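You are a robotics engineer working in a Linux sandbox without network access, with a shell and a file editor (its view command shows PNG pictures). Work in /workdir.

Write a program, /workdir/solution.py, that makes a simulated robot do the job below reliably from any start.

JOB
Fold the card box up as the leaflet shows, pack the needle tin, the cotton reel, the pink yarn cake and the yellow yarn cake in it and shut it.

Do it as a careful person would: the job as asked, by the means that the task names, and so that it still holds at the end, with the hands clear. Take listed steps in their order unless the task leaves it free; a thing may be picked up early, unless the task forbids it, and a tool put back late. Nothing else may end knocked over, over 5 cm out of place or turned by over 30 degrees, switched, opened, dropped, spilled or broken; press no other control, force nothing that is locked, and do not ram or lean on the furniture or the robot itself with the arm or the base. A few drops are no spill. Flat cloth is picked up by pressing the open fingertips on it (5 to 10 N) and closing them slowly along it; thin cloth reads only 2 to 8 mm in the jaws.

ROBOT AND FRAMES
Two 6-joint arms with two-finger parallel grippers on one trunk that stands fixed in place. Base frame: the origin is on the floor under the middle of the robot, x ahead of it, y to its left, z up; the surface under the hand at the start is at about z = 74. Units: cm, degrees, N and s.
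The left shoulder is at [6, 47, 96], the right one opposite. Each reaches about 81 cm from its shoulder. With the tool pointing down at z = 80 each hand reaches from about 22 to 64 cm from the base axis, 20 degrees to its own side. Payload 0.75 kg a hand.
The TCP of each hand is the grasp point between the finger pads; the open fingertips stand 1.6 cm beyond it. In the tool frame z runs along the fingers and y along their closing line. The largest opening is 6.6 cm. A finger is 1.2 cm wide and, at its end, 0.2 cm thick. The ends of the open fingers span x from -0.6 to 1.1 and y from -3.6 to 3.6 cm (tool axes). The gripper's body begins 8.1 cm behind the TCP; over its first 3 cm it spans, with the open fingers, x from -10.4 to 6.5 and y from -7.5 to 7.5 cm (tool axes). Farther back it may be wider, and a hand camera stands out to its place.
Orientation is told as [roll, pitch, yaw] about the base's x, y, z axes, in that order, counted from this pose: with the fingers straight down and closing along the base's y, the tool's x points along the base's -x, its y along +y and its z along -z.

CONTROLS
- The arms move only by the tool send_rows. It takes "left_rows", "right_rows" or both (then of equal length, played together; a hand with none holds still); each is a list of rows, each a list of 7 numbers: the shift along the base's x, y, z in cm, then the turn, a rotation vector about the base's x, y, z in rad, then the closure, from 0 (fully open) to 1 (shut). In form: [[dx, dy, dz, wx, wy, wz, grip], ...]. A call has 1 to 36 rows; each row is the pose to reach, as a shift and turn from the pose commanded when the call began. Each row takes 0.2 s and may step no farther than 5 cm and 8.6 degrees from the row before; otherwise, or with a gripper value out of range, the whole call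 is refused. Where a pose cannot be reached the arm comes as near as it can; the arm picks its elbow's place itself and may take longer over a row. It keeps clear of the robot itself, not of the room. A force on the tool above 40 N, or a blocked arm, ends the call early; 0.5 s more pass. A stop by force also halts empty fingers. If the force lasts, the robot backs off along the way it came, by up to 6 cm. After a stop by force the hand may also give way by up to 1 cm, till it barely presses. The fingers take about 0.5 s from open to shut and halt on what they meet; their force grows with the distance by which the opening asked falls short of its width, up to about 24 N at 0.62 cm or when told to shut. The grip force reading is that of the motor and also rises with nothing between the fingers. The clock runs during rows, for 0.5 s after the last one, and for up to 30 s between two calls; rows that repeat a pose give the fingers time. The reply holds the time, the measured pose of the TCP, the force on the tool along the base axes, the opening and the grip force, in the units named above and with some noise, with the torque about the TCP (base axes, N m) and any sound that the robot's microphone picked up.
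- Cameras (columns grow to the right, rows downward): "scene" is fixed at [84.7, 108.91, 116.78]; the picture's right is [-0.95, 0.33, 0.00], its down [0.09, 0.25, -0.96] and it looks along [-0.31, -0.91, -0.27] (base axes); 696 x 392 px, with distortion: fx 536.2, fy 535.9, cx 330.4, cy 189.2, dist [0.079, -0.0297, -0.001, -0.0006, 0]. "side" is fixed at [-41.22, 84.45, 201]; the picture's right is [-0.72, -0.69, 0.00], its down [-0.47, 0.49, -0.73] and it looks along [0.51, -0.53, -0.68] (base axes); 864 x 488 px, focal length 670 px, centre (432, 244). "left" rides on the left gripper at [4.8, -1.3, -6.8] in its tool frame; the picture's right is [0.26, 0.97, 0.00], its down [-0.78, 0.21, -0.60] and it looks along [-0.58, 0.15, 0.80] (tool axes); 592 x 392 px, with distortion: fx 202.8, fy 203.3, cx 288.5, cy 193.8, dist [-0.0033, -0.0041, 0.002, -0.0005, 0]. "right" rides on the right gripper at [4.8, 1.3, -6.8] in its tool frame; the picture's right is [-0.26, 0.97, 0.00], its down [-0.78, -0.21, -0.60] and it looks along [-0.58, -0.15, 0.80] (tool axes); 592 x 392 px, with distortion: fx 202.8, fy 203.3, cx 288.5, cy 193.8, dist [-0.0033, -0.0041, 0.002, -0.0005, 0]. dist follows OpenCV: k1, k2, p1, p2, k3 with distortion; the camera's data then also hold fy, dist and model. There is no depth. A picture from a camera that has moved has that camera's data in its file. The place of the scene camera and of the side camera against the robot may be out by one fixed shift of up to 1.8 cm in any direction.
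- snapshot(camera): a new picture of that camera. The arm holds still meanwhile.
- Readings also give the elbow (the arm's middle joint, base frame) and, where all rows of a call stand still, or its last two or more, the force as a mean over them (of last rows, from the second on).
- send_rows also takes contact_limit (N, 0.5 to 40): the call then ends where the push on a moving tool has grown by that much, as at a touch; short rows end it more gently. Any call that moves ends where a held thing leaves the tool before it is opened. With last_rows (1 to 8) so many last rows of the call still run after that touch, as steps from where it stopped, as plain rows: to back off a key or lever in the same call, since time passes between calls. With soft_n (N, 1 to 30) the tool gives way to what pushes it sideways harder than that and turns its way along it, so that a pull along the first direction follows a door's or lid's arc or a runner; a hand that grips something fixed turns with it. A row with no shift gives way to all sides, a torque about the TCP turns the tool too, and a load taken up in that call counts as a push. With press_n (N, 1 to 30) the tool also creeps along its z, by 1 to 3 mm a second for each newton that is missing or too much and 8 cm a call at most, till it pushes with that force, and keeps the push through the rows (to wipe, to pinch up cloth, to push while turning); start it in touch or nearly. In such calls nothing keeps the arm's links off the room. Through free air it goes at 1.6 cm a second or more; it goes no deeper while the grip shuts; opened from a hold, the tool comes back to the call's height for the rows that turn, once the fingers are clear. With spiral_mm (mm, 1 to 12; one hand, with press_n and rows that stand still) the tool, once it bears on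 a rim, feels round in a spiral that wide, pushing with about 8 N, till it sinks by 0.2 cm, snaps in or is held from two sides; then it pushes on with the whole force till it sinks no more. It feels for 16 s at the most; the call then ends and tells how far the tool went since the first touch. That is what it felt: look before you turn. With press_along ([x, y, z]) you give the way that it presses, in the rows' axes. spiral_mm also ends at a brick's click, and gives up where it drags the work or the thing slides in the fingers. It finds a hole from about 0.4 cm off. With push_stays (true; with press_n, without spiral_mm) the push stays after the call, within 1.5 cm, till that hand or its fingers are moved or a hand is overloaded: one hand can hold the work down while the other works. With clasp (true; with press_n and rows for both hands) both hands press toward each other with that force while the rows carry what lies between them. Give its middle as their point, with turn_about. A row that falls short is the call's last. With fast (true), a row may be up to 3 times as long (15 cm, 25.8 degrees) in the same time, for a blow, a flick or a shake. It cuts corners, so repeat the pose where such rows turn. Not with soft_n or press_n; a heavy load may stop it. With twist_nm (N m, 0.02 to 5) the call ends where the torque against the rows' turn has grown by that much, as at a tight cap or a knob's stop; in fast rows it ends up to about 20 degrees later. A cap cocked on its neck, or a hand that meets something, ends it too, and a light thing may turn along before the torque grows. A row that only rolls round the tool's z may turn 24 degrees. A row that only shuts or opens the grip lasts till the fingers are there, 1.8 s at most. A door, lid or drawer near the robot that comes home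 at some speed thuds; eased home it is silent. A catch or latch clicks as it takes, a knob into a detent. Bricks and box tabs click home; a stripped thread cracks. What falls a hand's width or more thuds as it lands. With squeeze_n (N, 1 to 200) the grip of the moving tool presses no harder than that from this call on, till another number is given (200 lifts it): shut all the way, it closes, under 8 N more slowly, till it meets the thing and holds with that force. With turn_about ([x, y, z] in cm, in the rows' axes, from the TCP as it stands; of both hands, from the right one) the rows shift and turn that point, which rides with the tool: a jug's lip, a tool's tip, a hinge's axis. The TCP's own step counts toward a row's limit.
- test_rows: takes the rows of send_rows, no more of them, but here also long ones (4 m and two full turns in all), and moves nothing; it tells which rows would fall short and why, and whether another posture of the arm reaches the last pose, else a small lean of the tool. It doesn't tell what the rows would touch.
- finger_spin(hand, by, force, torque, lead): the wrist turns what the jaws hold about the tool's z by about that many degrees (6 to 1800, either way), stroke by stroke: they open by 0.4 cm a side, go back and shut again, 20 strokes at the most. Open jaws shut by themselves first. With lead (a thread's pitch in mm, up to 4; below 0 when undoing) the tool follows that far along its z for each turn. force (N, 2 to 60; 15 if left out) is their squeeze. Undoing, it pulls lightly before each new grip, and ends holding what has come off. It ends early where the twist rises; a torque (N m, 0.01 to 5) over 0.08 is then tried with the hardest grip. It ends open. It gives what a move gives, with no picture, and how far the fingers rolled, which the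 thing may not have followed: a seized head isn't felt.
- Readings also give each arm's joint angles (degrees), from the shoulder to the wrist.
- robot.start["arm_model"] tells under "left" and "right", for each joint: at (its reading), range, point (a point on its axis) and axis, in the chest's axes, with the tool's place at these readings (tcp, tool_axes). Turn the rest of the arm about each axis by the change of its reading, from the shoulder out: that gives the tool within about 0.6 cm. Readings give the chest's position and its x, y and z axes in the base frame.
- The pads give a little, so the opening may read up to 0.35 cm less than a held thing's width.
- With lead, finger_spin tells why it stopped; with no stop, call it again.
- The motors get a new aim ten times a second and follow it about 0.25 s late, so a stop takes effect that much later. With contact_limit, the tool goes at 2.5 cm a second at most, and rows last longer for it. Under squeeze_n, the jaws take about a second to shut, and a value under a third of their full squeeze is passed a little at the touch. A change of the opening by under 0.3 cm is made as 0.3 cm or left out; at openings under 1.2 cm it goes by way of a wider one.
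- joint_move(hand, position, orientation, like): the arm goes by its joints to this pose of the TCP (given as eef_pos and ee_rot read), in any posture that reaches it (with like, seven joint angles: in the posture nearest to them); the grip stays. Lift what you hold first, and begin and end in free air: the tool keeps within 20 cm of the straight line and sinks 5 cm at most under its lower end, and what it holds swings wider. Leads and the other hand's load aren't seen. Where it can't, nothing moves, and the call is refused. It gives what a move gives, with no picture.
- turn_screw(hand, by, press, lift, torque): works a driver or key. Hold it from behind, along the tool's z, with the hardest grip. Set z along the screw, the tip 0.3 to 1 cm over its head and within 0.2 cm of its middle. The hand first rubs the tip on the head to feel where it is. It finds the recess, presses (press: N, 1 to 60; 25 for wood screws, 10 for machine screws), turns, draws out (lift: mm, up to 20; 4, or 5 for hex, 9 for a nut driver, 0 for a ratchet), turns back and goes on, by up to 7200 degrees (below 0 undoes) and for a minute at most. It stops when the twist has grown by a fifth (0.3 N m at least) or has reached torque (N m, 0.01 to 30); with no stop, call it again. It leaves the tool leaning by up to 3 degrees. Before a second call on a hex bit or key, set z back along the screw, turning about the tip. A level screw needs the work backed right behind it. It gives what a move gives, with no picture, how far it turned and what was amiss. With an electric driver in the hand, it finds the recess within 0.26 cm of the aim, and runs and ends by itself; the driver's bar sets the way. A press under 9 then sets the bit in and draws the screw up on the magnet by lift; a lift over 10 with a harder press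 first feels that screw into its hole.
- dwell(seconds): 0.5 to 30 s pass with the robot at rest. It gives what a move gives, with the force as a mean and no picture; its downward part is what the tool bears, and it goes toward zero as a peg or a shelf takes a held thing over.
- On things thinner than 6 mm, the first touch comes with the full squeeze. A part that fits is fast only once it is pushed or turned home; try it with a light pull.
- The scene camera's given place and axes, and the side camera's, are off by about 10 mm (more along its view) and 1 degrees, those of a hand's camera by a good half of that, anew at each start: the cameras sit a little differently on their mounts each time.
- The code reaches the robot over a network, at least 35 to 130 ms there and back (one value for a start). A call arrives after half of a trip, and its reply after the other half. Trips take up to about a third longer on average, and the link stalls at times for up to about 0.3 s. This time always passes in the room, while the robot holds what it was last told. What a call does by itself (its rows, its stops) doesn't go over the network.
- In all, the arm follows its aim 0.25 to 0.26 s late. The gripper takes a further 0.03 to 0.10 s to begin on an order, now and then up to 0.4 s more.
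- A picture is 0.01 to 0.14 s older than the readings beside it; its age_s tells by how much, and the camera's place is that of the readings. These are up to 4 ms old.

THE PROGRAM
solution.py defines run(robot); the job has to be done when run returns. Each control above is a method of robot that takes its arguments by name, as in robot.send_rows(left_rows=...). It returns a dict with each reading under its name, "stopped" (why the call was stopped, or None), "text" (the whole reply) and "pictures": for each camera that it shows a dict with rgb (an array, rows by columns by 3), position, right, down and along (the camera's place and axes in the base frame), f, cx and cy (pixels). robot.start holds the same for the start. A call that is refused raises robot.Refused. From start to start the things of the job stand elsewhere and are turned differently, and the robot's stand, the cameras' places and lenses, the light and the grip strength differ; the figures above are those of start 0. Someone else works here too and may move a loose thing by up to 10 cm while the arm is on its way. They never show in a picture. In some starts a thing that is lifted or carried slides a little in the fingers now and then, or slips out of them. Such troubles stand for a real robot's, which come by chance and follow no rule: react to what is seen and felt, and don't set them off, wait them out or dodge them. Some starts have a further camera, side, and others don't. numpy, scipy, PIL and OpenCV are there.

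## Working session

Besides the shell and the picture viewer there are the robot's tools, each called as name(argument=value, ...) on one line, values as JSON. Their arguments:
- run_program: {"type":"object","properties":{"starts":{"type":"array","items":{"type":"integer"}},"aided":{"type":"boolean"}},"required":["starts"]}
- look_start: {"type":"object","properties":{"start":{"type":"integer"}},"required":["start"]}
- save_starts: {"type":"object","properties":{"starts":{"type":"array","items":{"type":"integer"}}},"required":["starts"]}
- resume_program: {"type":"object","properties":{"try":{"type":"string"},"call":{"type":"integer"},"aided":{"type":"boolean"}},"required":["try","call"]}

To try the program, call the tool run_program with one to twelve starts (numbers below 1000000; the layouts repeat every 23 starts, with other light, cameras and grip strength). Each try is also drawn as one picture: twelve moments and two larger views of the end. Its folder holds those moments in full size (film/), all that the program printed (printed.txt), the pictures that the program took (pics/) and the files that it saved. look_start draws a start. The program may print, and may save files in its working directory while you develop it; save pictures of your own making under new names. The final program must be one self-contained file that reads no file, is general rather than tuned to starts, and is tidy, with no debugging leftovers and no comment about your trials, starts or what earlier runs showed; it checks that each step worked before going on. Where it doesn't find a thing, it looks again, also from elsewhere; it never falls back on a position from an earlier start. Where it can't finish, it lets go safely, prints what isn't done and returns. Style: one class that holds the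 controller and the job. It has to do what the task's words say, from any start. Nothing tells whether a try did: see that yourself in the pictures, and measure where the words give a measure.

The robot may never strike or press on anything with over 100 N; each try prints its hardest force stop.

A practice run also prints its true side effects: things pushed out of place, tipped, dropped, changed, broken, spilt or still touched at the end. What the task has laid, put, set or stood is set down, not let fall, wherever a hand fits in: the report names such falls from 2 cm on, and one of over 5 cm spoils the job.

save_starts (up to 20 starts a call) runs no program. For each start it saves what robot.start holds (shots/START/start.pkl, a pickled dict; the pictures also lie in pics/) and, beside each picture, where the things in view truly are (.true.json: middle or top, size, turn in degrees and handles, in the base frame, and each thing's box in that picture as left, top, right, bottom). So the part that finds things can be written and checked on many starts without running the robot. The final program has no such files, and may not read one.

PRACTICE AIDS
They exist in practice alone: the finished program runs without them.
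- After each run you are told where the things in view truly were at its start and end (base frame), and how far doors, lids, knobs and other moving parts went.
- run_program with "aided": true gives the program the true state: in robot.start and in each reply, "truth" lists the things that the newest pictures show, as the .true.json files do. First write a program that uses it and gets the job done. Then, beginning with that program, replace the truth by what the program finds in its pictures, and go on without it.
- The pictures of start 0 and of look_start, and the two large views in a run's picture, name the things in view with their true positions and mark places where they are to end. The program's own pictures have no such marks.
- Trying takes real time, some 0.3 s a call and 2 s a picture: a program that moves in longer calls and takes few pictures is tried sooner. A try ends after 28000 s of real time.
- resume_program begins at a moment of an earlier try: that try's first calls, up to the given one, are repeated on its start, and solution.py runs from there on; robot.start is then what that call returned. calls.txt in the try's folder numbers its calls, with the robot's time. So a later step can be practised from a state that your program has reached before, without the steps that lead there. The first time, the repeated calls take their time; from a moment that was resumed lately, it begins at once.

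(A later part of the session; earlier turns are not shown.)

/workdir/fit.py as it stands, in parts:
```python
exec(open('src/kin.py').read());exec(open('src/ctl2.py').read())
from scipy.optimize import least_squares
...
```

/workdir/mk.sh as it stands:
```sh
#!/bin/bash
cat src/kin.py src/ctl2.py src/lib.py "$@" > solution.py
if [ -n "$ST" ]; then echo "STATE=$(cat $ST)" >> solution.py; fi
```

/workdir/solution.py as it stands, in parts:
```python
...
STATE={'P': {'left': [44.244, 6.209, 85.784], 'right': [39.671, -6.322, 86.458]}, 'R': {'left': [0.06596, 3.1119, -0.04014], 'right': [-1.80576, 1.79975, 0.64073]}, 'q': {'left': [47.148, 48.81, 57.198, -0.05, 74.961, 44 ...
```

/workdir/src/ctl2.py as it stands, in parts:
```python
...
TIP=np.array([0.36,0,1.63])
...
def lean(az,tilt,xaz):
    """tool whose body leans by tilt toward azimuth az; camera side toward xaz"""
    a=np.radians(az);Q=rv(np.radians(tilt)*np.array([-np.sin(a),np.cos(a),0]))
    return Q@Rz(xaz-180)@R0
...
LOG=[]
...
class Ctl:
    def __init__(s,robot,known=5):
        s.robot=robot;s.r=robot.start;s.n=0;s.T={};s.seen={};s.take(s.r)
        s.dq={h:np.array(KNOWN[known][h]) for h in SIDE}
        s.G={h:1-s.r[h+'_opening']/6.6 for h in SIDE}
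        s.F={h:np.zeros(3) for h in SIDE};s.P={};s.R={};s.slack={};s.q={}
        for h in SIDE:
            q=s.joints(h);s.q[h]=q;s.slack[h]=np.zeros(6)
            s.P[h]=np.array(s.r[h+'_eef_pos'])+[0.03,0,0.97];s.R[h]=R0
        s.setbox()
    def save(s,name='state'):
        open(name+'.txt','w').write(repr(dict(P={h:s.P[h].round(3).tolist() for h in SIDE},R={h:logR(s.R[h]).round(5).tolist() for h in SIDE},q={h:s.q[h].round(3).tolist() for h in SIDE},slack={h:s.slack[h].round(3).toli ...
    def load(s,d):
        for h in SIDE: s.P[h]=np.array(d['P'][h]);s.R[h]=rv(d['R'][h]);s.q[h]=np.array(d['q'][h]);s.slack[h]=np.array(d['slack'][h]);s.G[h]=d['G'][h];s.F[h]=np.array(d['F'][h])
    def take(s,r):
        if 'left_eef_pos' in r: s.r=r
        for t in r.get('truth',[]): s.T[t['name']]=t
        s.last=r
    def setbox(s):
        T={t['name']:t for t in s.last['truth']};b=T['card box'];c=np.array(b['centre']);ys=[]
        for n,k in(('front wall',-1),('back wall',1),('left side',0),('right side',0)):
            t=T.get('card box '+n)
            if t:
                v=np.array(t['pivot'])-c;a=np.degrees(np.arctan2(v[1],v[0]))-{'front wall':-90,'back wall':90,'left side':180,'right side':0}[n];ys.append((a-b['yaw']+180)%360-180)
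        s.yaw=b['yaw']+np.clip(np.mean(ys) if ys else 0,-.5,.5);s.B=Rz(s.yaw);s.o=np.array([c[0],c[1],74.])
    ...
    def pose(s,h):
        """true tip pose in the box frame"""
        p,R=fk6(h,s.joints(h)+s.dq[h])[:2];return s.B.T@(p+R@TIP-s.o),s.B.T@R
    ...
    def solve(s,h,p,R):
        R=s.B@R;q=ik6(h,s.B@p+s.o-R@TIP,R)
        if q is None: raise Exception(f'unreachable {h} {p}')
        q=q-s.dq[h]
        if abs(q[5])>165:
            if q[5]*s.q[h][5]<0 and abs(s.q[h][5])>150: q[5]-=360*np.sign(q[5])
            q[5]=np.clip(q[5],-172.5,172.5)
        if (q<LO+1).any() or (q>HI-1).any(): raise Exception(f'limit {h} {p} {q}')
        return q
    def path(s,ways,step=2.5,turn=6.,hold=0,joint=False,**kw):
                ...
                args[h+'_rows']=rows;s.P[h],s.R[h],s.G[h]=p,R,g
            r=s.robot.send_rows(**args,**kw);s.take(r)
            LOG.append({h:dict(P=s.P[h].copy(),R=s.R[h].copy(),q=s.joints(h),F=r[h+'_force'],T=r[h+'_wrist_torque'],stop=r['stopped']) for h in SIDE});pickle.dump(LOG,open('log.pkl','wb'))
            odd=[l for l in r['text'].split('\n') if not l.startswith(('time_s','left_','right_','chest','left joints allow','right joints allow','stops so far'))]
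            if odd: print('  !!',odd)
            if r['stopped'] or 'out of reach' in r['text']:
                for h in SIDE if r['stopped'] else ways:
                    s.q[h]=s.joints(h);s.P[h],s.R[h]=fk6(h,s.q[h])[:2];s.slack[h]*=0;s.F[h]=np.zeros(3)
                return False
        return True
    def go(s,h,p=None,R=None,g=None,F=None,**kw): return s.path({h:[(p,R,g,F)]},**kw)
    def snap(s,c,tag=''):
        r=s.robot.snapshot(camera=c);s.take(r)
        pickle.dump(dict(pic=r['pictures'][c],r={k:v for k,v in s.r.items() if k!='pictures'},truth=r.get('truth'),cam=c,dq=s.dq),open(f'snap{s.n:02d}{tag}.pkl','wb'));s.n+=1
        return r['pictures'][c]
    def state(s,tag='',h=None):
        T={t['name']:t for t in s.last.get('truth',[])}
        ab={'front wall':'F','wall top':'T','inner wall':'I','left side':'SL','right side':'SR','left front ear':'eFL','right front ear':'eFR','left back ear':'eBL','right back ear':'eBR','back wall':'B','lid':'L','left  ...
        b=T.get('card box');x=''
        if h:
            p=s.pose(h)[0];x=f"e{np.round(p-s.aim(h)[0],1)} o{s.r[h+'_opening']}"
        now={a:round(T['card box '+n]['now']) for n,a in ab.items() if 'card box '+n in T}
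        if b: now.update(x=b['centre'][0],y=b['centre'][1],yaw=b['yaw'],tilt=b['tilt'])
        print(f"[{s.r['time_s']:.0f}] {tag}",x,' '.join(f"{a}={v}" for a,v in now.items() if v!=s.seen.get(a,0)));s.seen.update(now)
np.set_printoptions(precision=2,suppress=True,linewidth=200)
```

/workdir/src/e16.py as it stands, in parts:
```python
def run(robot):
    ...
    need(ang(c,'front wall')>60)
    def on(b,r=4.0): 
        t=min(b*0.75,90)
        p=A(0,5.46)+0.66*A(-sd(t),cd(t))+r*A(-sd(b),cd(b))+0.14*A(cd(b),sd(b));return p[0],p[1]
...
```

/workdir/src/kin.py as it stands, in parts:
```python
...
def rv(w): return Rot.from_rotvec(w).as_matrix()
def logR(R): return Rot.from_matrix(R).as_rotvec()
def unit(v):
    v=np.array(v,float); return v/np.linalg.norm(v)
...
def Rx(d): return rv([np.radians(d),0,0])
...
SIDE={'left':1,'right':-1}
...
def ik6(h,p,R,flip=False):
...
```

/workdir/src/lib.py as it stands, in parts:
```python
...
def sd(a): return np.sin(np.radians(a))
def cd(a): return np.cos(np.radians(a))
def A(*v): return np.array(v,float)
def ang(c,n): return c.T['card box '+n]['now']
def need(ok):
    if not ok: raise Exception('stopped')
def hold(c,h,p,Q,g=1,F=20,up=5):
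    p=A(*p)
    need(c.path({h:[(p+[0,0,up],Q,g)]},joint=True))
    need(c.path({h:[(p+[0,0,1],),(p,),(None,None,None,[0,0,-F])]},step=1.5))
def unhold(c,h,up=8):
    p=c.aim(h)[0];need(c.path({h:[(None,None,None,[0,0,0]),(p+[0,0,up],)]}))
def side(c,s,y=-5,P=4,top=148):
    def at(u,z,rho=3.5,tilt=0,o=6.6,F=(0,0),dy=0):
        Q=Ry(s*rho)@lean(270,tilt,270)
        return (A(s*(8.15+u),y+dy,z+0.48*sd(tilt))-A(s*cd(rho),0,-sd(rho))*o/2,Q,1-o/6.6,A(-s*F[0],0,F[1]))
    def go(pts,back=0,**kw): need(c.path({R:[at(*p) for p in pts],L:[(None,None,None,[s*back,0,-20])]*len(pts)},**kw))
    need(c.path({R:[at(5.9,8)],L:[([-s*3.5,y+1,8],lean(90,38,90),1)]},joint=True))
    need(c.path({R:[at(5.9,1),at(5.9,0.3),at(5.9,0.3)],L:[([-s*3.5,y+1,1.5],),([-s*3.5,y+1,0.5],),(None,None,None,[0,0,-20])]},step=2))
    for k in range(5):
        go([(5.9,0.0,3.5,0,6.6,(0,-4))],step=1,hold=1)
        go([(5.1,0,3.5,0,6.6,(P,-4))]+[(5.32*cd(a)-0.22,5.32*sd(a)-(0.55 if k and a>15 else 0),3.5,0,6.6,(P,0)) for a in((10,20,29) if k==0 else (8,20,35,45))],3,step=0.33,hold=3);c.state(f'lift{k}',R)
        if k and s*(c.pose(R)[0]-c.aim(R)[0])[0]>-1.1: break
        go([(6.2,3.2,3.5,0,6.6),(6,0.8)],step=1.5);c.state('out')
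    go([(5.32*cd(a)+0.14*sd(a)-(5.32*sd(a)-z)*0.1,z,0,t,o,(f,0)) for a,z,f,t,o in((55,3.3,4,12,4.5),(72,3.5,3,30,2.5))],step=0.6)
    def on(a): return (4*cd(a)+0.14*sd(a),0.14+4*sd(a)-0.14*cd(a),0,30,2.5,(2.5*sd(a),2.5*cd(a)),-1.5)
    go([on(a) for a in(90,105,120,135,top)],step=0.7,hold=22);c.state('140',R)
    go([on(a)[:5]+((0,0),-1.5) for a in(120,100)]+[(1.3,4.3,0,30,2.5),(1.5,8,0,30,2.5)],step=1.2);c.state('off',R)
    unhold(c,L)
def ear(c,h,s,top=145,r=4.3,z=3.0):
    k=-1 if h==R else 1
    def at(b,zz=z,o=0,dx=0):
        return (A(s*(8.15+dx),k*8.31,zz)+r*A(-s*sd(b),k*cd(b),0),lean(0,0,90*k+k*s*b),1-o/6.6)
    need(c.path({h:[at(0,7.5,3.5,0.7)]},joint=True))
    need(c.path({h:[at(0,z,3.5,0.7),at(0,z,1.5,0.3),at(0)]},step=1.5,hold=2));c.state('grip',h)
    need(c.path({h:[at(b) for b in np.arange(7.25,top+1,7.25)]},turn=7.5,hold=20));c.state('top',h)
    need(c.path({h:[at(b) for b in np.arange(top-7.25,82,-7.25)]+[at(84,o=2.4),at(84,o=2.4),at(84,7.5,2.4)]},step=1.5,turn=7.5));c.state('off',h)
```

resume_program(try="037_start5", call=53, aided=true)

```text
start 5: the program crashed; ended at 206 s after 28 calls; force stops 1, the hardest at 43 N; side effects: pack is still touched; pack roll is still touched; pack inner is still touched; picture: runs/041_start5/film.png
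truly, at the start (base frame, cm): card box middle [39.2, -5.4, 74.1], turned 1.0 degrees; needle tin middle [43.2, -33.1, 74.9], turned -23.0 degrees; card box inside top [39.2, -5.3, 74.3], turned 1.0 degrees; cotton reel middle [59.0, -24.3, 75.1], turned -43.0 degrees; pink yarn cake middle [40.4, 35.3, 75.2], turned -104.0 degrees; yellow yarn cake middle [54.2, 32.4, 75.2], turned 89.0 degrees; card box front wall middle [39.4, -16.8, 74.1], turned to -0.0 degrees (shut 90.0, open 0.0); card box wall top middle [39.4, -19.8, 74.1], turned to -0.0 degrees (shut 90.0, open 0.0); card box inner wall middle [39.5, -22.7, 74.1], turned to -0.0 degrees (shut 90.0, open 0.0); card box left front ear middle [28.6, -16.9, 74.1], turned to -0.0 degrees (shut 90.0, open 0.0); card box right front ear middle [50.2, -16.5, 74.1], turned to -0.0 degrees (shut 90.0, open 0.0); card box left side middle [28.4, -5.6, 74.1], turned to -0.0 degrees (shut 90.0, open 0.0); card box right side middle [50.0, -5.3, 74.1], turned to -0.0 degrees (shut 90.0, open 0.0); card box left lid wing middle [29.1, 16.9, 74.1], turned to 0.0 degrees (shut 90.0, open 0.0); card box lid middle [38.9, 16.7, 74.1], turned to 0.0 degrees (shut 90.0, open 0.0); card box left back ear middle [28.2, 5.6, 74.1], turned to 0.0 degrees (shut 90.0, open 0.0)
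truly, at the end (base frame, cm): card box middle [39.3, -2.2, 74.1], turned -1.0 degrees; needle tin middle [43.2, -33.1, 74.9], turned -23.0 degrees; card box inside top [39.3, -2.0, 74.3], turned -1.0 degrees; cotton reel middle [59.0, -24.3, 75.1], turned -43.0 degrees; pink yarn cake middle [40.4, 35.3, 75.2], turned -104.0 degrees; yellow yarn cake middle [54.2, 32.4, 75.2], turned 89.0 degrees; card box inner wall middle [39.2, -8.2, 81.6], turned to 7.5 degrees (shut 90.0, open 0.0); card box wall top middle [39.2, -10.4, 79.7], turned to 41.0 degrees (shut 90.0, open 0.0); card box back wall middle [39.5, 9.1, 74.2], turned to 0.1 degrees (shut 90.0, open 0.0); card box front wall middle [39.2, -10.7, 76.8], turned to 92.2 degrees (shut 90.0, open 0.0); card box right back ear middle [45.3, 6.6, 77.3], turned to 78.7 degrees (shut 90.0, open 0.0); card box left back ear middle [33.7, 6.8, 77.2], turned to 78.0 degrees (shut 90.0, open 0.0); card box right front ear middle [45.0, -10.0, 77.3], turned to 101.4 degrees (shut 90.0, open 0.0); card box left front ear middle [33.4, -9.8, 77.2], turned to 102.3 degrees (shut 90.0, open 0.0); card box right side middle [47.9, -2.3, 76.8], turned to 79.8 degrees (shut 90.0, open 0.0); card box left side middle [30.7, -2.0, 76.8], turned to 80.5 degrees (shut 90.0, open 0.0)
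truly, parts that move: card box front wall turns from 90 (shut) to 0 (open) degrees: -0 at the start, -0 to 93.9 on the way, 92.2 at the end; card box wall top turns from 90 (shut) to 0 (open) degrees: -0 at the start, -0 to 50.8 on the way, 41 at the end; card box inner wall turns from 90 (shut) to 0 (open) degrees: -0 at the start, -1.6 to 53.2 on the way, 7.5 at the end; card box left front ear turns from 90 (shut) to 0 (open) degrees: -0 at the start, -0 to 111.2 on the way, 102.3 at the end; card box right front ear turns from 90 (shut) to 0 (open) degrees: -0 at the start, -0 to 111.6 on the way, 101.4 at the end; card box left side turns from 90 (shut) to 0 (open) degrees: -0 at the start, -0 to 82.1 on the way, 80.5 at the end; card box right side turns from 90 (shut) to 0 (open) degrees: -0 at the start, -0 to 80.5 on the way, 79.8 at the end; card box left lid wing turns from 90 (shut) to 0 (open) degrees: 0 at the start, 0 to 0 on the way, 0 at the end
[172] push e[-0.1 -0.   0.1] o6.59 SL=82 SR=79 eFL=74 eFR=64 eBL=78 eBR=79 x=39.0 y=-2.4 yaw=-1.0
[173] lift8 e[-0.1 -0.1 -0.3] o6.59 F=4 T=3 I=2
[174] lift16 e[-0.1 -0.  -0.2] o6.59 F=6 T=9 I=8
[176] lift24 e[-0.1  0.1 -0.1] o6.59 F=12 T=13 I=12
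[177] lift30 e[-0.1  0.3  0. ] o6.59 F=14 T=20 I=14
[178] lift35 e[-0.6  1.5  0.2] o6.58 F=0 T=3 I=-2
[179] lift40 e[-0.7  1.5  0.2] o6.58 
[181] down e[0.1 0.1 0.1] o6.58 
[185] push e[0.1 0.3 0.2] o6.59 F=10 T=12 I=6
[186] lift25 e[0.3 0.1 0. ] o6.59 F=16 T=14 I=8
[188] lift45 e[0.1 0.3 0.2] o6.59 F=38 SL=81 SR=75 eFL=75 eFR=68
[190] lift65 e[0.1 0.4 0.3] o6.59 F=58 T=13 I=7 SL=77 SR=73 eFL=80 eFR=78
[191] lift90 e[-0.1  0.4  0.2] o6.59 F=84 T=12 I=6 SL=76 eFL=88 eFR=88
[193] roll30 e[-0.2  0.2  0.1] o6.59 F=94 T=15 I=8 eFL=105 eFR=102 yaw=-2.0
[194] roll60 e[-0.3  0.7  0.5] o2.94 T=39 I=14 SR=74 eFR=106
[196] roll80 e[-0.3  0.6  0.6] o1.4 T=51 I=20 SL=79 SR=79 eFL=111 eFR=112
[197] roll100 e[-0.2  0.8  1.2] o0.0 T=36 I=49 SL=80 SR=80 x=39.1
calls 75
[199] swap e[0.4 0.2 1.1] o0.0 F=85 T=42 I=53 SL=81 eFL=95 eFR=98 x=39.2 y=-2.2 yaw=-1.0
[200] swap e[ 0.4 -0.2 -0.2] o6.59 F=64 T=26 I=27 SL=82 SR=79 eFL=84 eFR=83 x=39.3
[202] roll115 e[0.4 0.4 2.1] o5.61 F=77 I=26 SL=81 SR=78 eFL=87 eFR=86
[203] roll130 e[0.4 1.1 3.1] o5.07 F=82 T=46 I=25 eFL=88 eFR=88
[205] roll145 e[0.4 2.4 3.9] o4.56 F=93 T=50 I=9 SR=79 eFL=108 eFR=105
  !! ['stopped in row 3 (right hand): the force on the tool passed its limit at 43 N (the readings are from after the stop); the commanded pose is now the measured one']
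Traceback (most recent call last):
  File "solution.py", line 235, in run
    u,z=on(b);go([(u,z,0,min(6.6,0.6-u+ (0.6 if b<170 else -0.3)),(0,-3*sd(b)),-1)],step=0.6,hold=2);c.state(f'roll{b}',R)
              ~~^^^^^^^^^^^^^^^^^^^^^^^^^^^^^^^^^^^^^^^^^^^^^^^^^^^^^^^^^^^^^^^^^^^^^^^^^^^^^^^^^^^^
  File "solution.py", line 211, in go
    def go(pts,back=0,**kw): need(c.path({R:[at(*p) for p in pts],L:[(None,None,None,[0,-back,-20])]*len(pts)},**kw))
                             ~~~~^^^^^^^^^^^^^^^^^^^^^^^^^^^^^^^^^^^^^^^^^^^^^^^^^^^^^^^^^^^^^^^^^^^^^^^^^^^^^^^^^^^^
  File "solution.py", line 174, in need
    if not ok: raise Exception('stopped')
               ^^^^^^^^^^^^^^^^^^^^^^^^^^
Exception: stopped
```

```bash
cd /workdir && python3 - <<'E'
s=open('src/lib.py').read()
s=s.replace("lean(0,0,90*k+k*s*b)","lean(0,0,90*k*s+k*s*b)")
s=s.replace("def side(c,s,y=-5,P=4,top=148)","def side(c,s,y=-5,P=4,top=160)")
s=s.replace("(2.5*sd(a),2.5*cd(a)),-1.5)","((2.5+max(a-120,0)/20)*sd(a),(2.5+max(a-120,0)/20)*cd(a)),-1.5)")
s=s.replace("(90,105,120,135,top)","(90,105,120,135,148,top)")
s=s.replace("def ear(c,h,s,top=145,r=4.3,z=3.0)","def ear(c,h,s,top=156,r=4.5,z=3.2)")
s=s.replace("np.arange(7.25,top+1,7.25)","np.linspace(7,top,22)").replace("np.arange(top-7.25,82,-7.25)]+[at(84,o=2.4),at(84,o=2.4),at(84,7.5,2.4)]","np.linspace(top-7,90,10)]+[at(90,o=2.4),at(90,o=2.4),at(90,7.5,2.4)]")
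open('src/lib.py','w').write(s)
E
cat > src/e17.py <<'E'
def run(robot):
    c=Ctl(robot)
    side(c,1);c.setbox();need(c.go(L,[0,14,12]));need(c.go(R,[-10,-6,10]));side(c,-1,y=-1);c.setbox()
    need(c.go(R,[0,-16,12]))
    need(c.path({L:[([0,4,6],),([0,4,0.5],),(None,None,None,[0,0,-8]),([-1,7.5,0.5],None,None,[0,3,-8])]},step=0.7))
    unhold(c,L);c.state('drag');c.setbox()
    c.save('s1');print('calls',len(LOG))
    hold(c,L,[0,11.5,0.5],lean(90,38,90),g=0,up=8)
    ear(c,R,-1);ear(c,R,1);unhold(c,L);c.setbox()
    need(c.go(L,[0,14,10]))
    hold(c,R,[0,-11.5,0.5],lean(270,38,270),up=8,g=0)
    ear(c,L,-1);ear(c,L,1);unhold(c,R)
    c.state()
    c.save();print('calls',len(LOG))
E
./mk.sh src/e17.py
```

```text
(no output)
```

run_program(starts=[5], aided=true)

```text
start 5: the program crashed; ended at 96 s after 32 calls; force stops 1, the hardest at 42 N; side effects: pack back is still touched; pack left front ear is still touched; picture: runs/042_start5/film.png
truly, at the start (base frame, cm): card box middle [39.2, -5.4, 74.1], turned 1.0 degrees; needle tin middle [43.2, -33.1, 74.9], turned -23.0 degrees; card box inside top [39.2, -5.3, 74.3], turned 1.0 degrees; cotton reel middle [59.0, -24.3, 75.1], turned -43.0 degrees; pink yarn cake middle [40.4, 35.3, 75.2], turned -104.0 degrees; yellow yarn cake middle [54.2, 32.4, 75.2], turned 89.0 degrees; card box front wall middle [39.4, -16.8, 74.1], turned to -0.0 degrees (shut 90.0, open 0.0); card box wall top middle [39.4, -19.8, 74.1], turned to -0.0 degrees (shut 90.0, open 0.0); card box inner wall middle [39.5, -22.7, 74.1], turned to -0.0 degrees (shut 90.0, open 0.0); card box left front ear middle [28.6, -16.9, 74.1], turned to -0.0 degrees (shut 90.0, open 0.0); card box right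 front ear middle [50.2, -16.5, 74.1], turned to -0.0 degrees (shut 90.0, open 0.0); card box left side middle [28.4, -5.6, 74.1], turned to -0.0 degrees (shut 90.0, open 0.0); card box right side middle [50.0, -5.3, 74.1], turned to -0.0 degrees (shut 90.0, open 0.0); card box left lid wing middle [29.1, 16.9, 74.1], turned to 0.0 degrees (shut 90.0, open 0.0); card box lid middle [38.9, 16.7, 74.1], turned to 0.0 degrees (shut 90.0, open 0.0); card box left back ear middle [28.2, 5.6, 74.1], turned to 0.0 degrees (shut 90.0, open 0.0)
truly, at the end (base frame, cm): card box middle [40.6, -1.5, 74.2], turned 5.0 degrees; needle tin middle [43.2, -33.1, 74.9], turned -23.0 degrees; card box inside top [40.6, -1.3, 74.3], turned 5.0 degrees; cotton reel middle [59.0, -24.3, 75.1], turned -43.0 degrees; pink yarn cake middle [40.2, 35.8, 75.2], turned -110.0 degrees; yellow yarn cake middle [54.2, 32.4, 75.2], turned 89.0 degrees; card box back wall middle [39.6, 9.8, 74.2], turned to -0.2 degrees (shut 90.0, open 0.0); card box left front ear middle [31.7, -13.2, 76.5], turned to -28.7 degrees (shut 90.0, open 0.0); card box right back ear middle [48.2, 10.5, 76.8], turned to -2.1 degrees (shut 90.0, open 0.0); card box left back ear middle [29.6, 8.4, 76.5], turned to -30.2 degrees (shut 90.0, open 0.0); card box lid middle [38.6, 20.5, 74.2], turned to 0.2 degrees (shut 90.0, open 0.0); card box wall top middle [41.9, -15.8, 74.2], turned to -0.0 degrees (shut 90.0, open 0.0); card box front wall middle [41.6, -12.8, 74.2], turned to 0.3 degrees (shut 90.0, open 0.0); card box left side middle [32.1, -2.3, 76.8], turned to 80.6 degrees (shut 90.0, open 0.0); card box inner wall middle [42.2, -18.7, 74.2], turned to -0.0 degrees (shut 90.0, open 0.0); card box right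 side middle [49.2, -0.7, 76.8], turned to 80.8 degrees (shut 90.0, open 0.0)
truly, parts that move: card box front wall turns from 90 (shut) to 0 (open) degrees: -0 at the start, -0 to 0.3 on the way, 0.3 at the end; card box wall top turns from 90 (shut) to 0 (open) degrees: -0 at the start, -0 to -0 on the way, -0 at the end; card box inner wall turns from 90 (shut) to 0 (open) degrees: -0 at the start, -0 to -0 on the way, -0 at the end; card box left front ear turns from 90 (shut) to 0 (open) degrees: -0 at the start, -62.5 to 0.1 on the way, -28.7 at the end; card box right front ear turns from 90 (shut) to 0 (open) degrees: -0 at the start, -15.8 to 0.1 on the way, -2.2 at the end; card box left side turns from 90 (shut) to 0 (open) degrees: -0 at the start, -0 to 156.2 on the way, 80.6 at the end; card box right side turns from 90 (shut) to 0 (open) degrees: -0 at the start, -0 to 142.1 on the way, 80.8 at the end; card box left lid wing turns from 90 (shut) to 0 (open) degrees: 0 at the start, 0 to 0.1 on the way, 0.1 at the end
[12] lift0 e[0.  0.3 0.4] o6.59 SR=32 x=39.1 y=-5.5 yaw=1.0
[14] out  SR=10
[19] lift1 e[-0.3  0.5  0.2] o6.59 SR=52
[29] 140 e[0.5 0.5 1. ] o2.55 SR=142 eFR=-16 eBR=-16 x=39.2 y=-5.6 yaw=0.0
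[31] off e[0.1 0.3 0.1] o2.51 SR=81 eFR=-2 eBR=-2
[48] lift0 e[-0.4  0.1 -0.4] o6.59 SL=24 y=-5.7
[49] out  SL=6
[54] lift1 e[-0.1  0.   0.2] o6.59 SL=46 x=39.3
[64] 140 e[-0.   0.3  0.3] o2.58 SL=156 eFL=-62 eBL=-62 x=39.4
[67] off e[0.1 0.2 0.1] o2.51 SL=88 eFL=-30 eBL=-30
[79] drag  x=39.1 y=-2.3
calls 27
  !! ['stopped in row 5 (right hand): the force on the tool passed its limit at 42 N (the readings are from after the stop); the commanded pose is now the measured one']
Traceback (most recent call last):
  File "solution.py", line 214, in run
    ear(c,R,-1);ear(c,R,1);unhold(c,L);c.setbox()
    ~~~^^^^^^^^
  File "solution.py", line 203, in ear
    need(c.path({h:[at(0,z,3.5,0.7),at(0,z,1.5,0.3),at(0)]},step=1.5,hold=2));c.state('grip',h)
    ~~~~^^^^^^^^^^^^^^^^^^^^^^^^^^^^^^^^^^^^^^^^^^^^^^^^^^^^^^^^^^^^^^^^^^^^^
  File "solution.py", line 174, in need
    if not ok: raise Exception('stopped')
               ^^^^^^^^^^^^^^^^^^^^^^^^^^
Exception: stopped
```

```bash
cd /workdir && python3 - <<'E'
s=open('src/lib.py').read()
s=s.replace("def side(c,s,y=-5,P=4,top=160)","def side(c,s,y=-5,P=4,top=148)").replace("(90,105,120,135,148,top)","(90,105,120,135,top)")
open('src/lib.py','w').write(s)
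s=open('src/e16.py').read()
s=s.replace("[0,6,","[0,7,").replace("-20]","-25]")
a=s.index("    def on(b,r=4.0): ")
s=s[:a]+'''    def on(b,r=3.3): 
        t=min(b*0.6,90)
        p=A(0,5.46)+0.66*A(-sd(t),cd(t))+r*A(-sd(b),cd(b))+0.14*A(cd(b),sd(b));return p[0],p[1]
    for b,o in((30,6.6),(60,6.6),(85,6.6),(92,0.4)):
        go([on(b)+(30,o,(1.5*cd(b),-3*sd(b)))],step=0.6);c.state(f'roll{b}',R)
    c.save('s3');print('calls',53+len(LOG))
    u,z=on(92);u+=0.4
    go([(u,z,0,0.4,(0,-4),-1)],step=0.6);c.state('swap',R)
    go([(u,z,-4,2,(0,-4),-1),(u,z,-6,3.5,(0,-4),-1),(u,z,-6,5,(0,-4),-1)],step=0.6);c.state('swap',R)
    for b in(105,120,135,150,165):
        u,z=on(b,3.6);go([(u+0.3,z,0,min(6.6,0.5-u-0.3),(0,-4*sd(b)),-1)],step=0.6,hold=2);c.state(f'roll{b}',R)
    go([(-0.3,1.7,0,0,(0,0),0)],hold=4);c.state('shut',R)
    go([(-0.3,1.7,0,3,(0,0),0),(-0.3,9,0,3,(0,0),0)],hold=4);c.state('off',R)
    c.snap('scene');c.snap(R)
    c.save();print('calls',53+len(LOG))
'''
open('src/e16.py','w').write(s)
E
ST=runs/037_start5/state.txt ./mk.sh src/e16.py
```

```text
(no output)
```

resume_program(try="037_start5", call=53, aided=true)

```text
start 5: the program crashed; ended at 207 s after 29 calls; force stops 1, the hardest at 45 N; side effects: pack is still touched; pack roll is still touched; pack inner is still touched; picture: runs/043_start5/film.png
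truly, at the start (base frame, cm): card box middle [39.2, -5.4, 74.1], turned 1.0 degrees; needle tin middle [43.2, -33.1, 74.9], turned -23.0 degrees; card box inside top [39.2, -5.3, 74.3], turned 1.0 degrees; cotton reel middle [59.0, -24.3, 75.1], turned -43.0 degrees; pink yarn cake middle [40.4, 35.3, 75.2], turned -104.0 degrees; yellow yarn cake middle [54.2, 32.4, 75.2], turned 89.0 degrees; card box front wall middle [39.4, -16.8, 74.1], turned to -0.0 degrees (shut 90.0, open 0.0); card box wall top middle [39.4, -19.8, 74.1], turned to -0.0 degrees (shut 90.0, open 0.0); card box inner wall middle [39.5, -22.7, 74.1], turned to -0.0 degrees (shut 90.0, open 0.0); card box left front ear middle [28.6, -16.9, 74.1], turned to -0.0 degrees (shut 90.0, open 0.0); card box right front ear middle [50.2, -16.5, 74.1], turned to -0.0 degrees (shut 90.0, open 0.0); card box left side middle [28.4, -5.6, 74.1], turned to -0.0 degrees (shut 90.0, open 0.0); card box right side middle [50.0, -5.3, 74.1], turned to -0.0 degrees (shut 90.0, open 0.0); card box left lid wing middle [29.1, 16.9, 74.1], turned to 0.0 degrees (shut 90.0, open 0.0); card box lid middle [38.9, 16.7, 74.1], turned to 0.0 degrees (shut 90.0, open 0.0); card box left back ear middle [28.2, 5.6, 74.1], turned to 0.0 degrees (shut 90.0, open 0.0)
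truly, at the end (base frame, cm): card box middle [39.1, -2.4, 74.1], turned -1.0 degrees; needle tin middle [43.2, -33.1, 74.9], turned -23.0 degrees; card box inside top [39.2, -2.2, 74.3], turned -1.0 degrees; cotton reel middle [59.0, -24.3, 75.1], turned -43.0 degrees; pink yarn cake middle [40.4, 35.3, 75.2], turned -104.0 degrees; yellow yarn cake middle [54.2, 32.4, 75.2], turned 89.0 degrees; card box inner wall middle [39.0, -7.7, 79.7], turned to 14.1 degrees (shut 90.0, open 0.0); card box wall top middle [38.9, -10.6, 79.5], turned to 74.0 degrees (shut 90.0, open 0.0); card box back wall middle [39.4, 8.9, 74.2], turned to 0.3 degrees (shut 90.0, open 0.0); card box front wall middle [38.9, -11.0, 76.8], turned to 90.7 degrees (shut 90.0, open 0.0); card box right back ear middle [44.8, 6.3, 77.0], turned to 78.8 degrees (shut 90.0, open 0.0); card box left back ear middle [33.9, 6.7, 77.0], turned to 78.1 degrees (shut 90.0, open 0.0); card box right front ear middle [44.4, -10.2, 77.0], turned to 103.6 degrees (shut 90.0, open 0.0); card box left front ear middle [33.5, -10.2, 77.0], turned to 97.8 degrees (shut 90.0, open 0.0); card box right side middle [47.5, -2.6, 76.8], turned to 86.3 degrees (shut 90.0, open 0.0); card box left side middle [30.8, -2.2, 76.8], turned to 86.6 degrees (shut 90.0, open 0.0)
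truly, parts that move: card box front wall turns from 90 (shut) to 0 (open) degrees: -0 at the start, -0 to 95.1 on the way, 90.7 at the end; card box wall top turns from 90 (shut) to 0 (open) degrees: -0 at the start, -0 to 77.7 on the way, 74 at the end; card box inner wall turns from 90 (shut) to 0 (open) degrees: -0 at the start, -1.6 to 32.1 on the way, 14.1 at the end; card box left front ear turns from 90 (shut) to 0 (open) degrees: -0 at the start, -0 to 114.7 on the way, 97.8 at the end; card box right front ear turns from 90 (shut) to 0 (open) degrees: -0 at the start, -0 to 115.5 on the way, 103.6 at the end; card box left side turns from 90 (shut) to 0 (open) degrees: -0 at the start, -0 to 86.9 on the way, 86.6 at the end; card box right side turns from 90 (shut) to 0 (open) degrees: -0 at the start, -0 to 86.8 on the way, 86.3 at the end; card box left lid wing turns from 90 (shut) to 0 (open) degrees: 0 at the start, 0 to 0 on the way, 0 at the end
L=82 SR=79 eFL=74 eFR=64 eBL=78 eBR=79 x=39.1 y=-2.4 yaw=-1.0
[173] lift8 e[-0.1 -0.1 -0.2] o6.59 F=4 T=3 I=3
[174] lift16 e[-0.1 -0.1 -0.3] o6.59 F=6 T=9 I=8
[176] lift24 e[-0.1  0.1  0. ] o6.59 F=12 T=14 I=13
[177] lift30 e[-0.1  0.3  0.1] o6.59 F=15 T=19 I=14
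[178] lift35 e[-0.7  1.6  0.2] o6.58 F=0 T=3 I=-2
[179] lift40 e[-0.8  1.5  0.3] o6.58 
[181] down e[0.2 0.2 0.1] o6.58 
[186] push e[0.2 0.3 0.2] o6.59 F=10 T=12 I=6
[187] lift25 e[0.3 0.1 0.1] o6.59 F=16 T=14 I=8
[188] lift45 e[0.2 0.4 0.2] o6.59 F=38 SL=81 SR=75 eFL=75 eFR=68
[190] lift65 e[0.  0.4 0.4] o6.59 F=58 I=7 SL=77 SR=73 eFL=80 eFR=78
[192] lift90 e[-0.2  0.4  0.2] o6.59 F=84 T=12 I=6 SL=76 eFL=88 eFR=88
[193] roll30 e[-0.1  0.2  0.1] o6.59 F=93 T=15 I=8 eFL=104 eFR=101 yaw=-2.0
[195] roll60 e[-0.1  0.3  0.3] o6.57 F=95 T=36 I=13 eFL=109 eFR=107
[196] roll85 e[-0.1  0.4  0.7] o6.55 T=49 I=18 SL=77 SR=77 eFL=115 eFR=116
[198] roll92 e[0.1 0.9 1.2] o0.36 F=90 T=56 I=19 SL=78 SR=78 eFL=110 eFR=110
calls 75
[199] swap e[0.2 1.1 1. ] o0.5 F=85 T=57 I=27 SL=79 SR=79 eFL=103 eFR=103
[201] swap e[0.2 0.7 0.7] o5.01 F=80 T=63 I=29 SL=82 SR=82 eFL=96 eFR=97
[203] roll105 e[0.2 0.8 1. ] o4.34 F=84 T=64 I=32 SL=84 SR=84 eFL=100 eFR=102
[204] roll120 e[0.4 1.1 1.9] o4.05 F=87 T=71 I=20 SL=85 SR=85 eFL=105 eFR=106
[205] roll135 e[0.4 1.5 2.7] o3.47 F=91 T=76 I=12 SL=86 SR=86 eFL=109 eFR=111
[207] roll150 e[0.5 1.6 3.3] o2.93 T=78 I=10 SL=87 SR=87
  !! ['stopped in row 1 (right hand): the force on the tool passed its limit at 45 N (the readings are from after the stop); the commanded pose is now the measured one']
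Traceback (most recent call last):
  File "solution.py", line 236, in run
    u,z=on(b,3.6);go([(u+0.3,z,0,min(6.6,0.5-u-0.3),(0,-4*sd(b)),-1)],step=0.6,hold=2);c.state(f'roll{b}',R)
                  ~~^^^^^^^^^^^^^^^^^^^^^^^^^^^^^^^^^^^^^^^^^^^^^^^^^^^^^^^^^^^^^^^^^^
  File "solution.py", line 211, in go
    def go(pts,back=0,**kw): need(c.path({R:[at(*p) for p in pts],L:[(None,None,None,[0,-back,-25])]*len(pts)},**kw))
                             ~~~~^^^^^^^^^^^^^^^^^^^^^^^^^^^^^^^^^^^^^^^^^^^^^^^^^^^^^^^^^^^^^^^^^^^^^^^^^^^^^^^^^^^^
  File "solution.py", line 174, in need
    if not ok: raise Exception('stopped')
               ^^^^^^^^^^^^^^^^^^^^^^^^^^
Exception: stopped
```

```bash
cd /workdir && python3 - <<'E'
s=open('src/lib.py').read()
a=s.index("    go([on(a) for a in(90,105");b=s.index("    go([on(a)[:5]")
s=s[:a]+'''    go([on(a) for a in(90,105,120,135,top)],step=0.7,hold=2);a=top
    for i in range(5):
        p=c.pose(R)[0];m=np.degrees(np.arctan2(p[2]-0.24-0.14,s*p[0]-8.15+1.25))+1;c.state(f'top {a:.0f} {m:.0f}',R)
        if m>151.5: break
        a=min(a+(154-m)*0.9,178);go([on(a)],step=0.3,hold=2)
    c.take(c.robot.dwell(seconds=6));c.state('held',R)
'''+s[b:]
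s=s.replace("at(0,7.5,3.5,0.7)","at(-12,7.5,5.5,0.3)").replace("[at(0,z,3.5,0.7),at(0,z,1.5,0.3),at(0)]","[at(-12,z,5.5,0.3),at(-12,z,1.5,0.2),at(-12)]").replace("np.linspace(7,top,22)","np.linspace(-5,top,23)")
open('src/lib.py','w').write(s)
s=open('src/e17.py').read()
s=s.replace("[-1,7.5,0.5]","[-1,7,0.5]")
open('src/e17.py','w').write(s)
E
./mk.sh src/e17.py
```

```text
(no output)
```

run_program(starts=[5], aided=true)

```text
start 5: the program crashed; ended at 196 s after 61 calls; force stops 0; side effects: pack front is still touched; pack right back ear is still touched; picture: runs/044_start5/film.png
truly, at the start (base frame, cm): card box middle [39.2, -5.4, 74.1], turned 1.0 degrees; needle tin middle [43.2, -33.1, 74.9], turned -23.0 degrees; card box inside top [39.2, -5.3, 74.3], turned 1.0 degrees; cotton reel middle [59.0, -24.3, 75.1], turned -43.0 degrees; pink yarn cake middle [40.4, 35.3, 75.2], turned -104.0 degrees; yellow yarn cake middle [54.2, 32.4, 75.2], turned 89.0 degrees; card box front wall middle [39.4, -16.8, 74.1], turned to -0.0 degrees (shut 90.0, open 0.0); card box wall top middle [39.4, -19.8, 74.1], turned to -0.0 degrees (shut 90.0, open 0.0); card box inner wall middle [39.5, -22.7, 74.1], turned to -0.0 degrees (shut 90.0, open 0.0); card box left front ear middle [28.6, -16.9, 74.1], turned to -0.0 degrees (shut 90.0, open 0.0); card box right front ear middle [50.2, -16.5, 74.1], turned to -0.0 degrees (shut 90.0, open 0.0); card box left side middle [28.4, -5.6, 74.1], turned to -0.0 degrees (shut 90.0, open 0.0); card box right side middle [50.0, -5.3, 74.1], turned to -0.0 degrees (shut 90.0, open 0.0); card box left lid wing middle [29.1, 16.9, 74.1], turned to 0.0 degrees (shut 90.0, open 0.0); card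 box lid middle [38.9, 16.7, 74.1], turned to 0.0 degrees (shut 90.0, open 0.0); card box left back ear middle [28.2, 5.6, 74.1], turned to 0.0 degrees (shut 90.0, open 0.0)
truly, at the end (base frame, cm): card box middle [39.3, -3.0, 74.1], turned 1.0 degrees; needle tin middle [43.2, -33.1, 74.9], turned -23.0 degrees; card box inside top [39.3, -2.9, 74.3], turned 1.0 degrees; cotton reel middle [59.0, -24.3, 75.1], turned -43.0 degrees; pink yarn cake middle [40.4, 35.3, 75.2], turned -104.0 degrees; yellow yarn cake middle [54.2, 32.4, 75.2], turned 89.0 degrees; card box front wall middle [39.5, -14.4, 74.1], turned to -0.1 degrees (shut 90.0, open 0.0); card box right back ear middle [48.0, 8.3, 76.8], turned to -12.0 degrees (shut 90.0, open 0.0); card box wall top middle [39.5, -17.3, 74.1], turned to 0.7 degrees (shut 90.0, open 0.0); card box inner wall middle [39.5, -20.3, 74.2], turned to -0.0 degrees (shut 90.0, open 0.0); card box right front ear middle [44.7, -11.2, 76.8], turned to 91.0 degrees (shut 90.0, open 0.0); card box left front ear middle [34.2, -11.4, 76.8], turned to 90.2 degrees (shut 90.0, open 0.0); card box back wall middle [39.2, 8.3, 74.1], turned to 0.0 degrees (shut 90.0, open 0.0); card box right lid wing middle [48.8, 19.6, 74.2], turned to 0.0 degrees (shut 90.0, open 0.0); card box right side middle [47.5, -2.9, 76.8], turned to 89.0 degrees (shut 90.0, open 0.0); card box lid middle [39.0, 19.1, 74.2], turned to -0.0 degrees (shut 90.0, open 0.0)
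truly, parts that move: card box front wall turns from 90 (shut) to 0 (open) degrees: -0 at the start, -0.1 to 0.1 on the way, -0.1 at the end; card box wall top turns from 90 (shut) to 0 (open) degrees: -0 at the start, -0 to 0.7 on the way, 0.7 at the end; card box inner wall turns from 90 (shut) to 0 (open) degrees: -0 at the start, -0 to -0 on the way, -0 at the end; card box left front ear turns from 90 (shut) to 0 (open) degrees: -0 at the start, -72.8 to 156.1 on the way, 90.2 at the end; card box right front ear turns from 90 (shut) to 0 (open) degrees: -0 at the start, -29.5 to 157.1 on the way, 91 at the end; card box left side turns from 90 (shut) to 0 (open) degrees: -0 at the start, -0 to 159.2 on the way, 90.5 at the end; card box right side turns from 90 (shut) to 0 (open) degrees: -0 at the start, -0 to 147.3 on the way, 89 at the end; card box left lid wing turns from 90 (shut) to 0 (open) degrees: 0 at the start, 0 to 0.1 on the way, 0.1 at the end
0
[14] out  
[19] lift1 e[-0.2  0.5  0.3] o6.59 SR=50
[24] top 148 139 e[0.2 0.6 0.6] o2.6 SR=138 eFR=-6 eBR=-6 y=-5.6 yaw=0.0
[26] top 162 143 e[0.6 0.6 1.1] o2.58 SR=142 eFR=-14 eBR=-14
[28] top 172 144 e[1.  0.6 1.5] o2.58 SR=143 eFR=-18 eBR=-18
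[29] top 178 146 e[1.2 0.6 1.7] o2.58 SR=145 eFR=-23 eBR=-23
[30] top 178 147 e[1.1 0.6 1.7] o2.58 SR=146 eFR=-26 eBR=-26
[38] held e[1.1 0.6 1.6] o2.58 SR=147 eFR=-30 eBR=-29
[41] off e[0.1 0.2 0.1] o2.55 SR=88 eFR=-14 eBR=-14
[57] lift0 e[-0.4  0.  -0.4] o6.59 SL=24 y=-5.7
[58] out  SL=6 x=39.2
[64] lift1 e[-0.2  0.   0.1] o6.59 SL=44
[69] top 148 142 e[-0.2  0.2  0.3] o2.65 SL=142 SR=87 eFL=-13 eBL=-13
[71] top 159 148 e[-0.3  0.2  0.6] o2.67 SL=149 eFL=-33 eBL=-33
[72] top 164 158 e[-0.1  0.2  0.4] o2.62 SL=158 eFL=-68 eBL=-68
[78] held e[-0.1  0.3  0.3] o2.65 SL=159 eFL=-73 eBL=-73 x=39.3
[81] off e[ 0.1  0.2 -0. ] o2.53 SL=94 eFL=-40 eBL=-40
[93] drag  SL=93 x=38.9 y=-2.8
calls 34
[111] grip e[0.1 0.2 0.3] o0.18 SL=90 eFL=-11 y=-2.9
[121] top e[ 0.1 -0.1  0.2] o0.2 SL=93 eFL=156 eBR=-13
[125] off e[0.2 0.1 0.1] o2.38 SL=91 eFL=90
[133] grip e[ 0.3 -0.   0.5] o0.2 SR=88 eFR=-13 x=39.0
[143] top e[0.3 0.2 0.6] o0.2 SR=91 eFR=157 x=39.1 yaw=1.0
[147] off e[0.2 0.1 0. ] o2.38 SR=88 eFR=91
[174] grip e[ 0.1 -0.1  0.1] o0.18 T=1 SL=90 eBL=-12 x=39.3 y=-3.0
[184] top e[0.1 0.4 0.1] o0.2 SL=91 eBL=156
[188] off e[ 0.   0.  -0.1] o2.38 SL=90 eBL=90
[196] grip e[0.2 0.  0.4] o0.2 SR=89 eBR=-12
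Traceback (most recent call last):
  File "solution.py", line 222, in run
    ear(c,L,-1);ear(c,L,1);unhold(c,R)
                ~~~^^^^^^^
  File "solution.py", line 209, in ear
    need(c.path({h:[at(b) for b in np.linspace(-5,top,23)]},turn=7.5,hold=20));c.state('top',h)
         ~~~~~~^^^^^^^^^^^^^^^^^^^^^^^^^^^^^^^^^^^^^^^^^^^^^^^^^^^^^^^^^^^^^^
  File "solution.py", line 131, in path
    else: q=s.solve(h,cur[h][0]+(nxt[h][0]-cur[h][0])*f,rv(w*f)@cur[h][1])
            ~~~~~~~^^^^^^^^^^^^^^^^^^^^^^^^^^^^^^^^^^^^^^^^^^^^^^^^^^^^^^^
  File "solution.py", line 114, in solve
    if (q<LO+1).any() or (q>HI-1).any(): raise Exception(f'limit {h} {p} {q}')
                                         ^^^^^^^^^^^^^^^^^^^^^^^^^^^^^^^^^^^^^
Exception: limit left [6.32 4.2  3.2 ] [ 48.52  71.75  20.31  -0.05  88.91 119.23]
```

```bash
cd /workdir && python3 - <<'E'
s=open('src/ctl2.py').read()
s=s.replace("""        R=s.B@R;q=ik6(h,s.B@p+s.o-R@TIP,R)
""","""        R=s.B@R;t=s.B@p+s.o;sh=np.array([6,47*SIDE[h],96.])
        for i in range(40):
            w=t-R@(TIP+[0,0,19.98])-sh
            if np.linalg.norm(w)<58.3: break
            R=rv(unit(np.cross(w,t-w-sh))*-np.radians(0.3))@R
        q=ik6(h,t-R@TIP,R)
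""")
s=s.replace("""    def save(s,name='state'):
        open(name+'.txt','w').write(repr(dict(""","""    def count(s):
        s.calls+=1;s.save('states','a')
    def dwell(s,t): s.take(s.robot.dwell(seconds=t));s.count()
    def save(s,name='state',mode='w'):
        open(name+'.txt',mode).write('\\n'+repr(dict(calls=s.calls,o=s.o.tolist(),yaw=float(s.yaw),""")
s=s.replace("    def load(s,d):\n","    def load(s,d):\n        s.calls=d.get('calls',0)\n")
s=s.replace("s.n=0;s.T={};","s.n=0;s.calls=0;s.T={};")
s=s.replace("""                return False
        return True""","""                s.count();return False
            s.count()
        return True""")
s=s.replace("r=s.robot.snapshot(camera=c);s.take(r)","r=s.robot.snapshot(camera=c);s.take(r);s.count()")
s=s.replace("""print(f"[{s.r['time_s']:.0f}] {tag}",""","""print(f"[{s.calls}] {tag}",""")
open('src/ctl2.py','w').write(s)
s=open('src/lib.py').read()
s=s.replace("c.take(c.robot.dwell(seconds=6))","c.dwell(9)").replace("if m>151.5: break","if m>145.5: break").replace("(154-m)*0.9","(149-m)*1.0")
open('src/lib.py','w').write(s)
import pickle,numpy as np,sys
sys.path.insert(0,'src');from kin import *
l=pickle.load(open('runs/044_start5/log.pkl','rb'))[-1]
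d=dict(calls=61,P={h:l[h]['P'].tolist() for h in SIDE},R={h:logR(l[h]['R']).tolist() for h in SIDE},q={h:l[h]['q'].tolist() for h in SIDE},slack={h:[0]*6 for h in SIDE},G=dict(left=1,right=0),F=dict(left=[0,0,0],right=[0,0,-20]))
open('runs/044_start5/states.txt','w').write(repr(d))
E
cat > mk.sh <<'E'
#!/bin/bash
# usage: mk.sh src/eN.py [run call]
cat src/kin.py src/ctl2.py src/lib.py "$1" > solution.py
if [ -n "$2" ]; then echo "STATE=$(grep "'calls': $3," runs/$2*/states.txt | tail -1)" >> solution.py; fi
E
cat >> src/lib.py <<'E'
def front(c):
    def at(u,z,rho=3.5,o=6.6,F=(0,0),k=1):
        return (A(0,-8.66-u,z)+k*A(0,cd(rho),sd(rho))*o/2,Rx(rho)@lean(0,0,180),1-o/6.6,A(0,F[0],F[1]))
    def go(pts,back=0,**kw): need(c.path({R:[at(*p) for p in pts],L:[(None,None,None,[0,-back,-25])]*len(pts)},**kw))
    need(c.path({R:[at(11.7,8)],L:[([0,7,10],lean(90,38,90),1)]},joint=True))
    need(c.path({R:[at(11.7,1),at(11.7,0.3),at(11.7,0.3)],L:[([0,7,1.5],),([0,7,0.5],),(None,None,None,[0,0,-25])]},step=2))
    r=11.12
    for k in range(3):
        go([(11.7,0.0,3.5,6.6,(0,-4))],step=1,hold=1)
        go([(10.9,0,3.5,6.6,(3.5,-4)),(10.8,1.2,12 if k!=1 else 3.5,6.6,(3.5,0))],3,step=0.33);c.state('push',R)
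        if k==1:
            go([(r*cd(a)-0.22,r*sd(a),3.5,6.6,(3,0)) for a in(16,24,30,35,40)],3,step=0.4);c.state('lift',R)
        else:
            go([(10.2,2.8,35,6.6,(2.5,0.5))],3,step=0.4);c.state('push',R)
            go([(9.7*cd(a)+0.14*sd(a),0.14+9.7*sd(a),t,6.6,(1.5*sd(a),1.5*cd(a))) for a,t in((25,50),(45,45))],step=0.6);c.state('scoop',R)
            if ang(c,'front wall')>20: break
        go([(12.3,6,3.5),(12,1),(11.7,0.3)]);c.state('down',R)
    go([(9.7*cd(a)+0.14*sd(a),0.14+9.7*sd(a),t,6.6,(1.5*sd(a),1.5*cd(a))) for a,t in((65,35),(90,30))],step=0.8);c.state('up',R)
    roll(c,at,go)
def roll(c,at,go):
    def on(b,r=3.3): 
        t=min(b*0.6,90)
        p=A(0,5.46)+0.66*A(-sd(t),cd(t))+r*A(-sd(b),cd(b))+0.14*A(cd(b),sd(b));return p[0],p[1]
    for b,o in((30,6.6),(60,6.6),(85,6.6),(92,0.4)):
        go([on(b)+(30,o,(1.5*cd(b),-3*sd(b)))],step=0.6);c.state(f'roll{b}',R)
    u,z=on(92);u+=0.4
    go([(u,z,0,0.4,(0,-4),-1)],step=0.6);c.state('swap',R)
    go([(u,z,-4,2,(0,-4),-1),(u,z,-6,3.5,(0,-4),-1),(u,z,-6,6.6,(0,-4),-1)],step=0.6);c.state('swap',R)
    for b,gap in((110,2.5),(125,1.5),(135,0.6),(150,0.4),(165,0.3)):
        u,z=on(b,3.6);go([(u+0.3,z,0,min(6.6,gap-u-0.3),(0,-4*sd(b)),-1)],step=0.6,hold=2);c.state(f'roll{b}',R)
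    go([(-0.3,1.7,0,0,(0,0),0)],hold=4);c.state('shut',R)
    go([(-0.3,1.7,0,3,(0,0),0),(-0.3,9,0,3,(0,0),0)],hold=4);c.state('off',R)
E
cat > src/e18.py <<'E'
def run(robot):
    c=Ctl(robot);c.load(STATE)
    k=1;s=1;h=L;top=156;r=4.5;z=3.2
    def at(b,zz=z,o=0,dx=0):
        return (A(s*(8.15+dx),k*8.31,zz)+r*A(-s*sd(b),k*cd(b),0),lean(0,0,90*k*s+k*s*b),1-o/6.6)
    need(c.path({h:[at(b) for b in np.linspace(-5,top,23)]},turn=7.5,hold=20));c.state('top',h)
    need(c.path({h:[at(b) for b in np.linspace(top-7,90,10)]+[at(90,o=2.4),at(90,o=2.4),at(90,7.5,2.4)]},step=1.5,turn=7.5));c.state('off',h)
    unhold(c,R);need(c.go(R,[0,-14,12]));c.setbox();c.state('free')
    front(c)
    c.snap('scene');c.snap(R)
E
./mk.sh src/e18.py 044 61; tail -c 300 solution.py
```

```text
8, -56.11370604331974], 'right': [30.19272701187119, 35.63812631749137, 109.65677798820948, 68.56302919000743, 34.787996880716676, -122.10492621895827]}, 'slack': {'left': [0, 0, 0, 0, 0, 0], 'right': [0, 0, 0, 0, 0, 0]}, 'G': {'left': 1, 'right': 0}, 'F': {'left': [0, 0, 0], 'right': [0, 0, -20]}}
```

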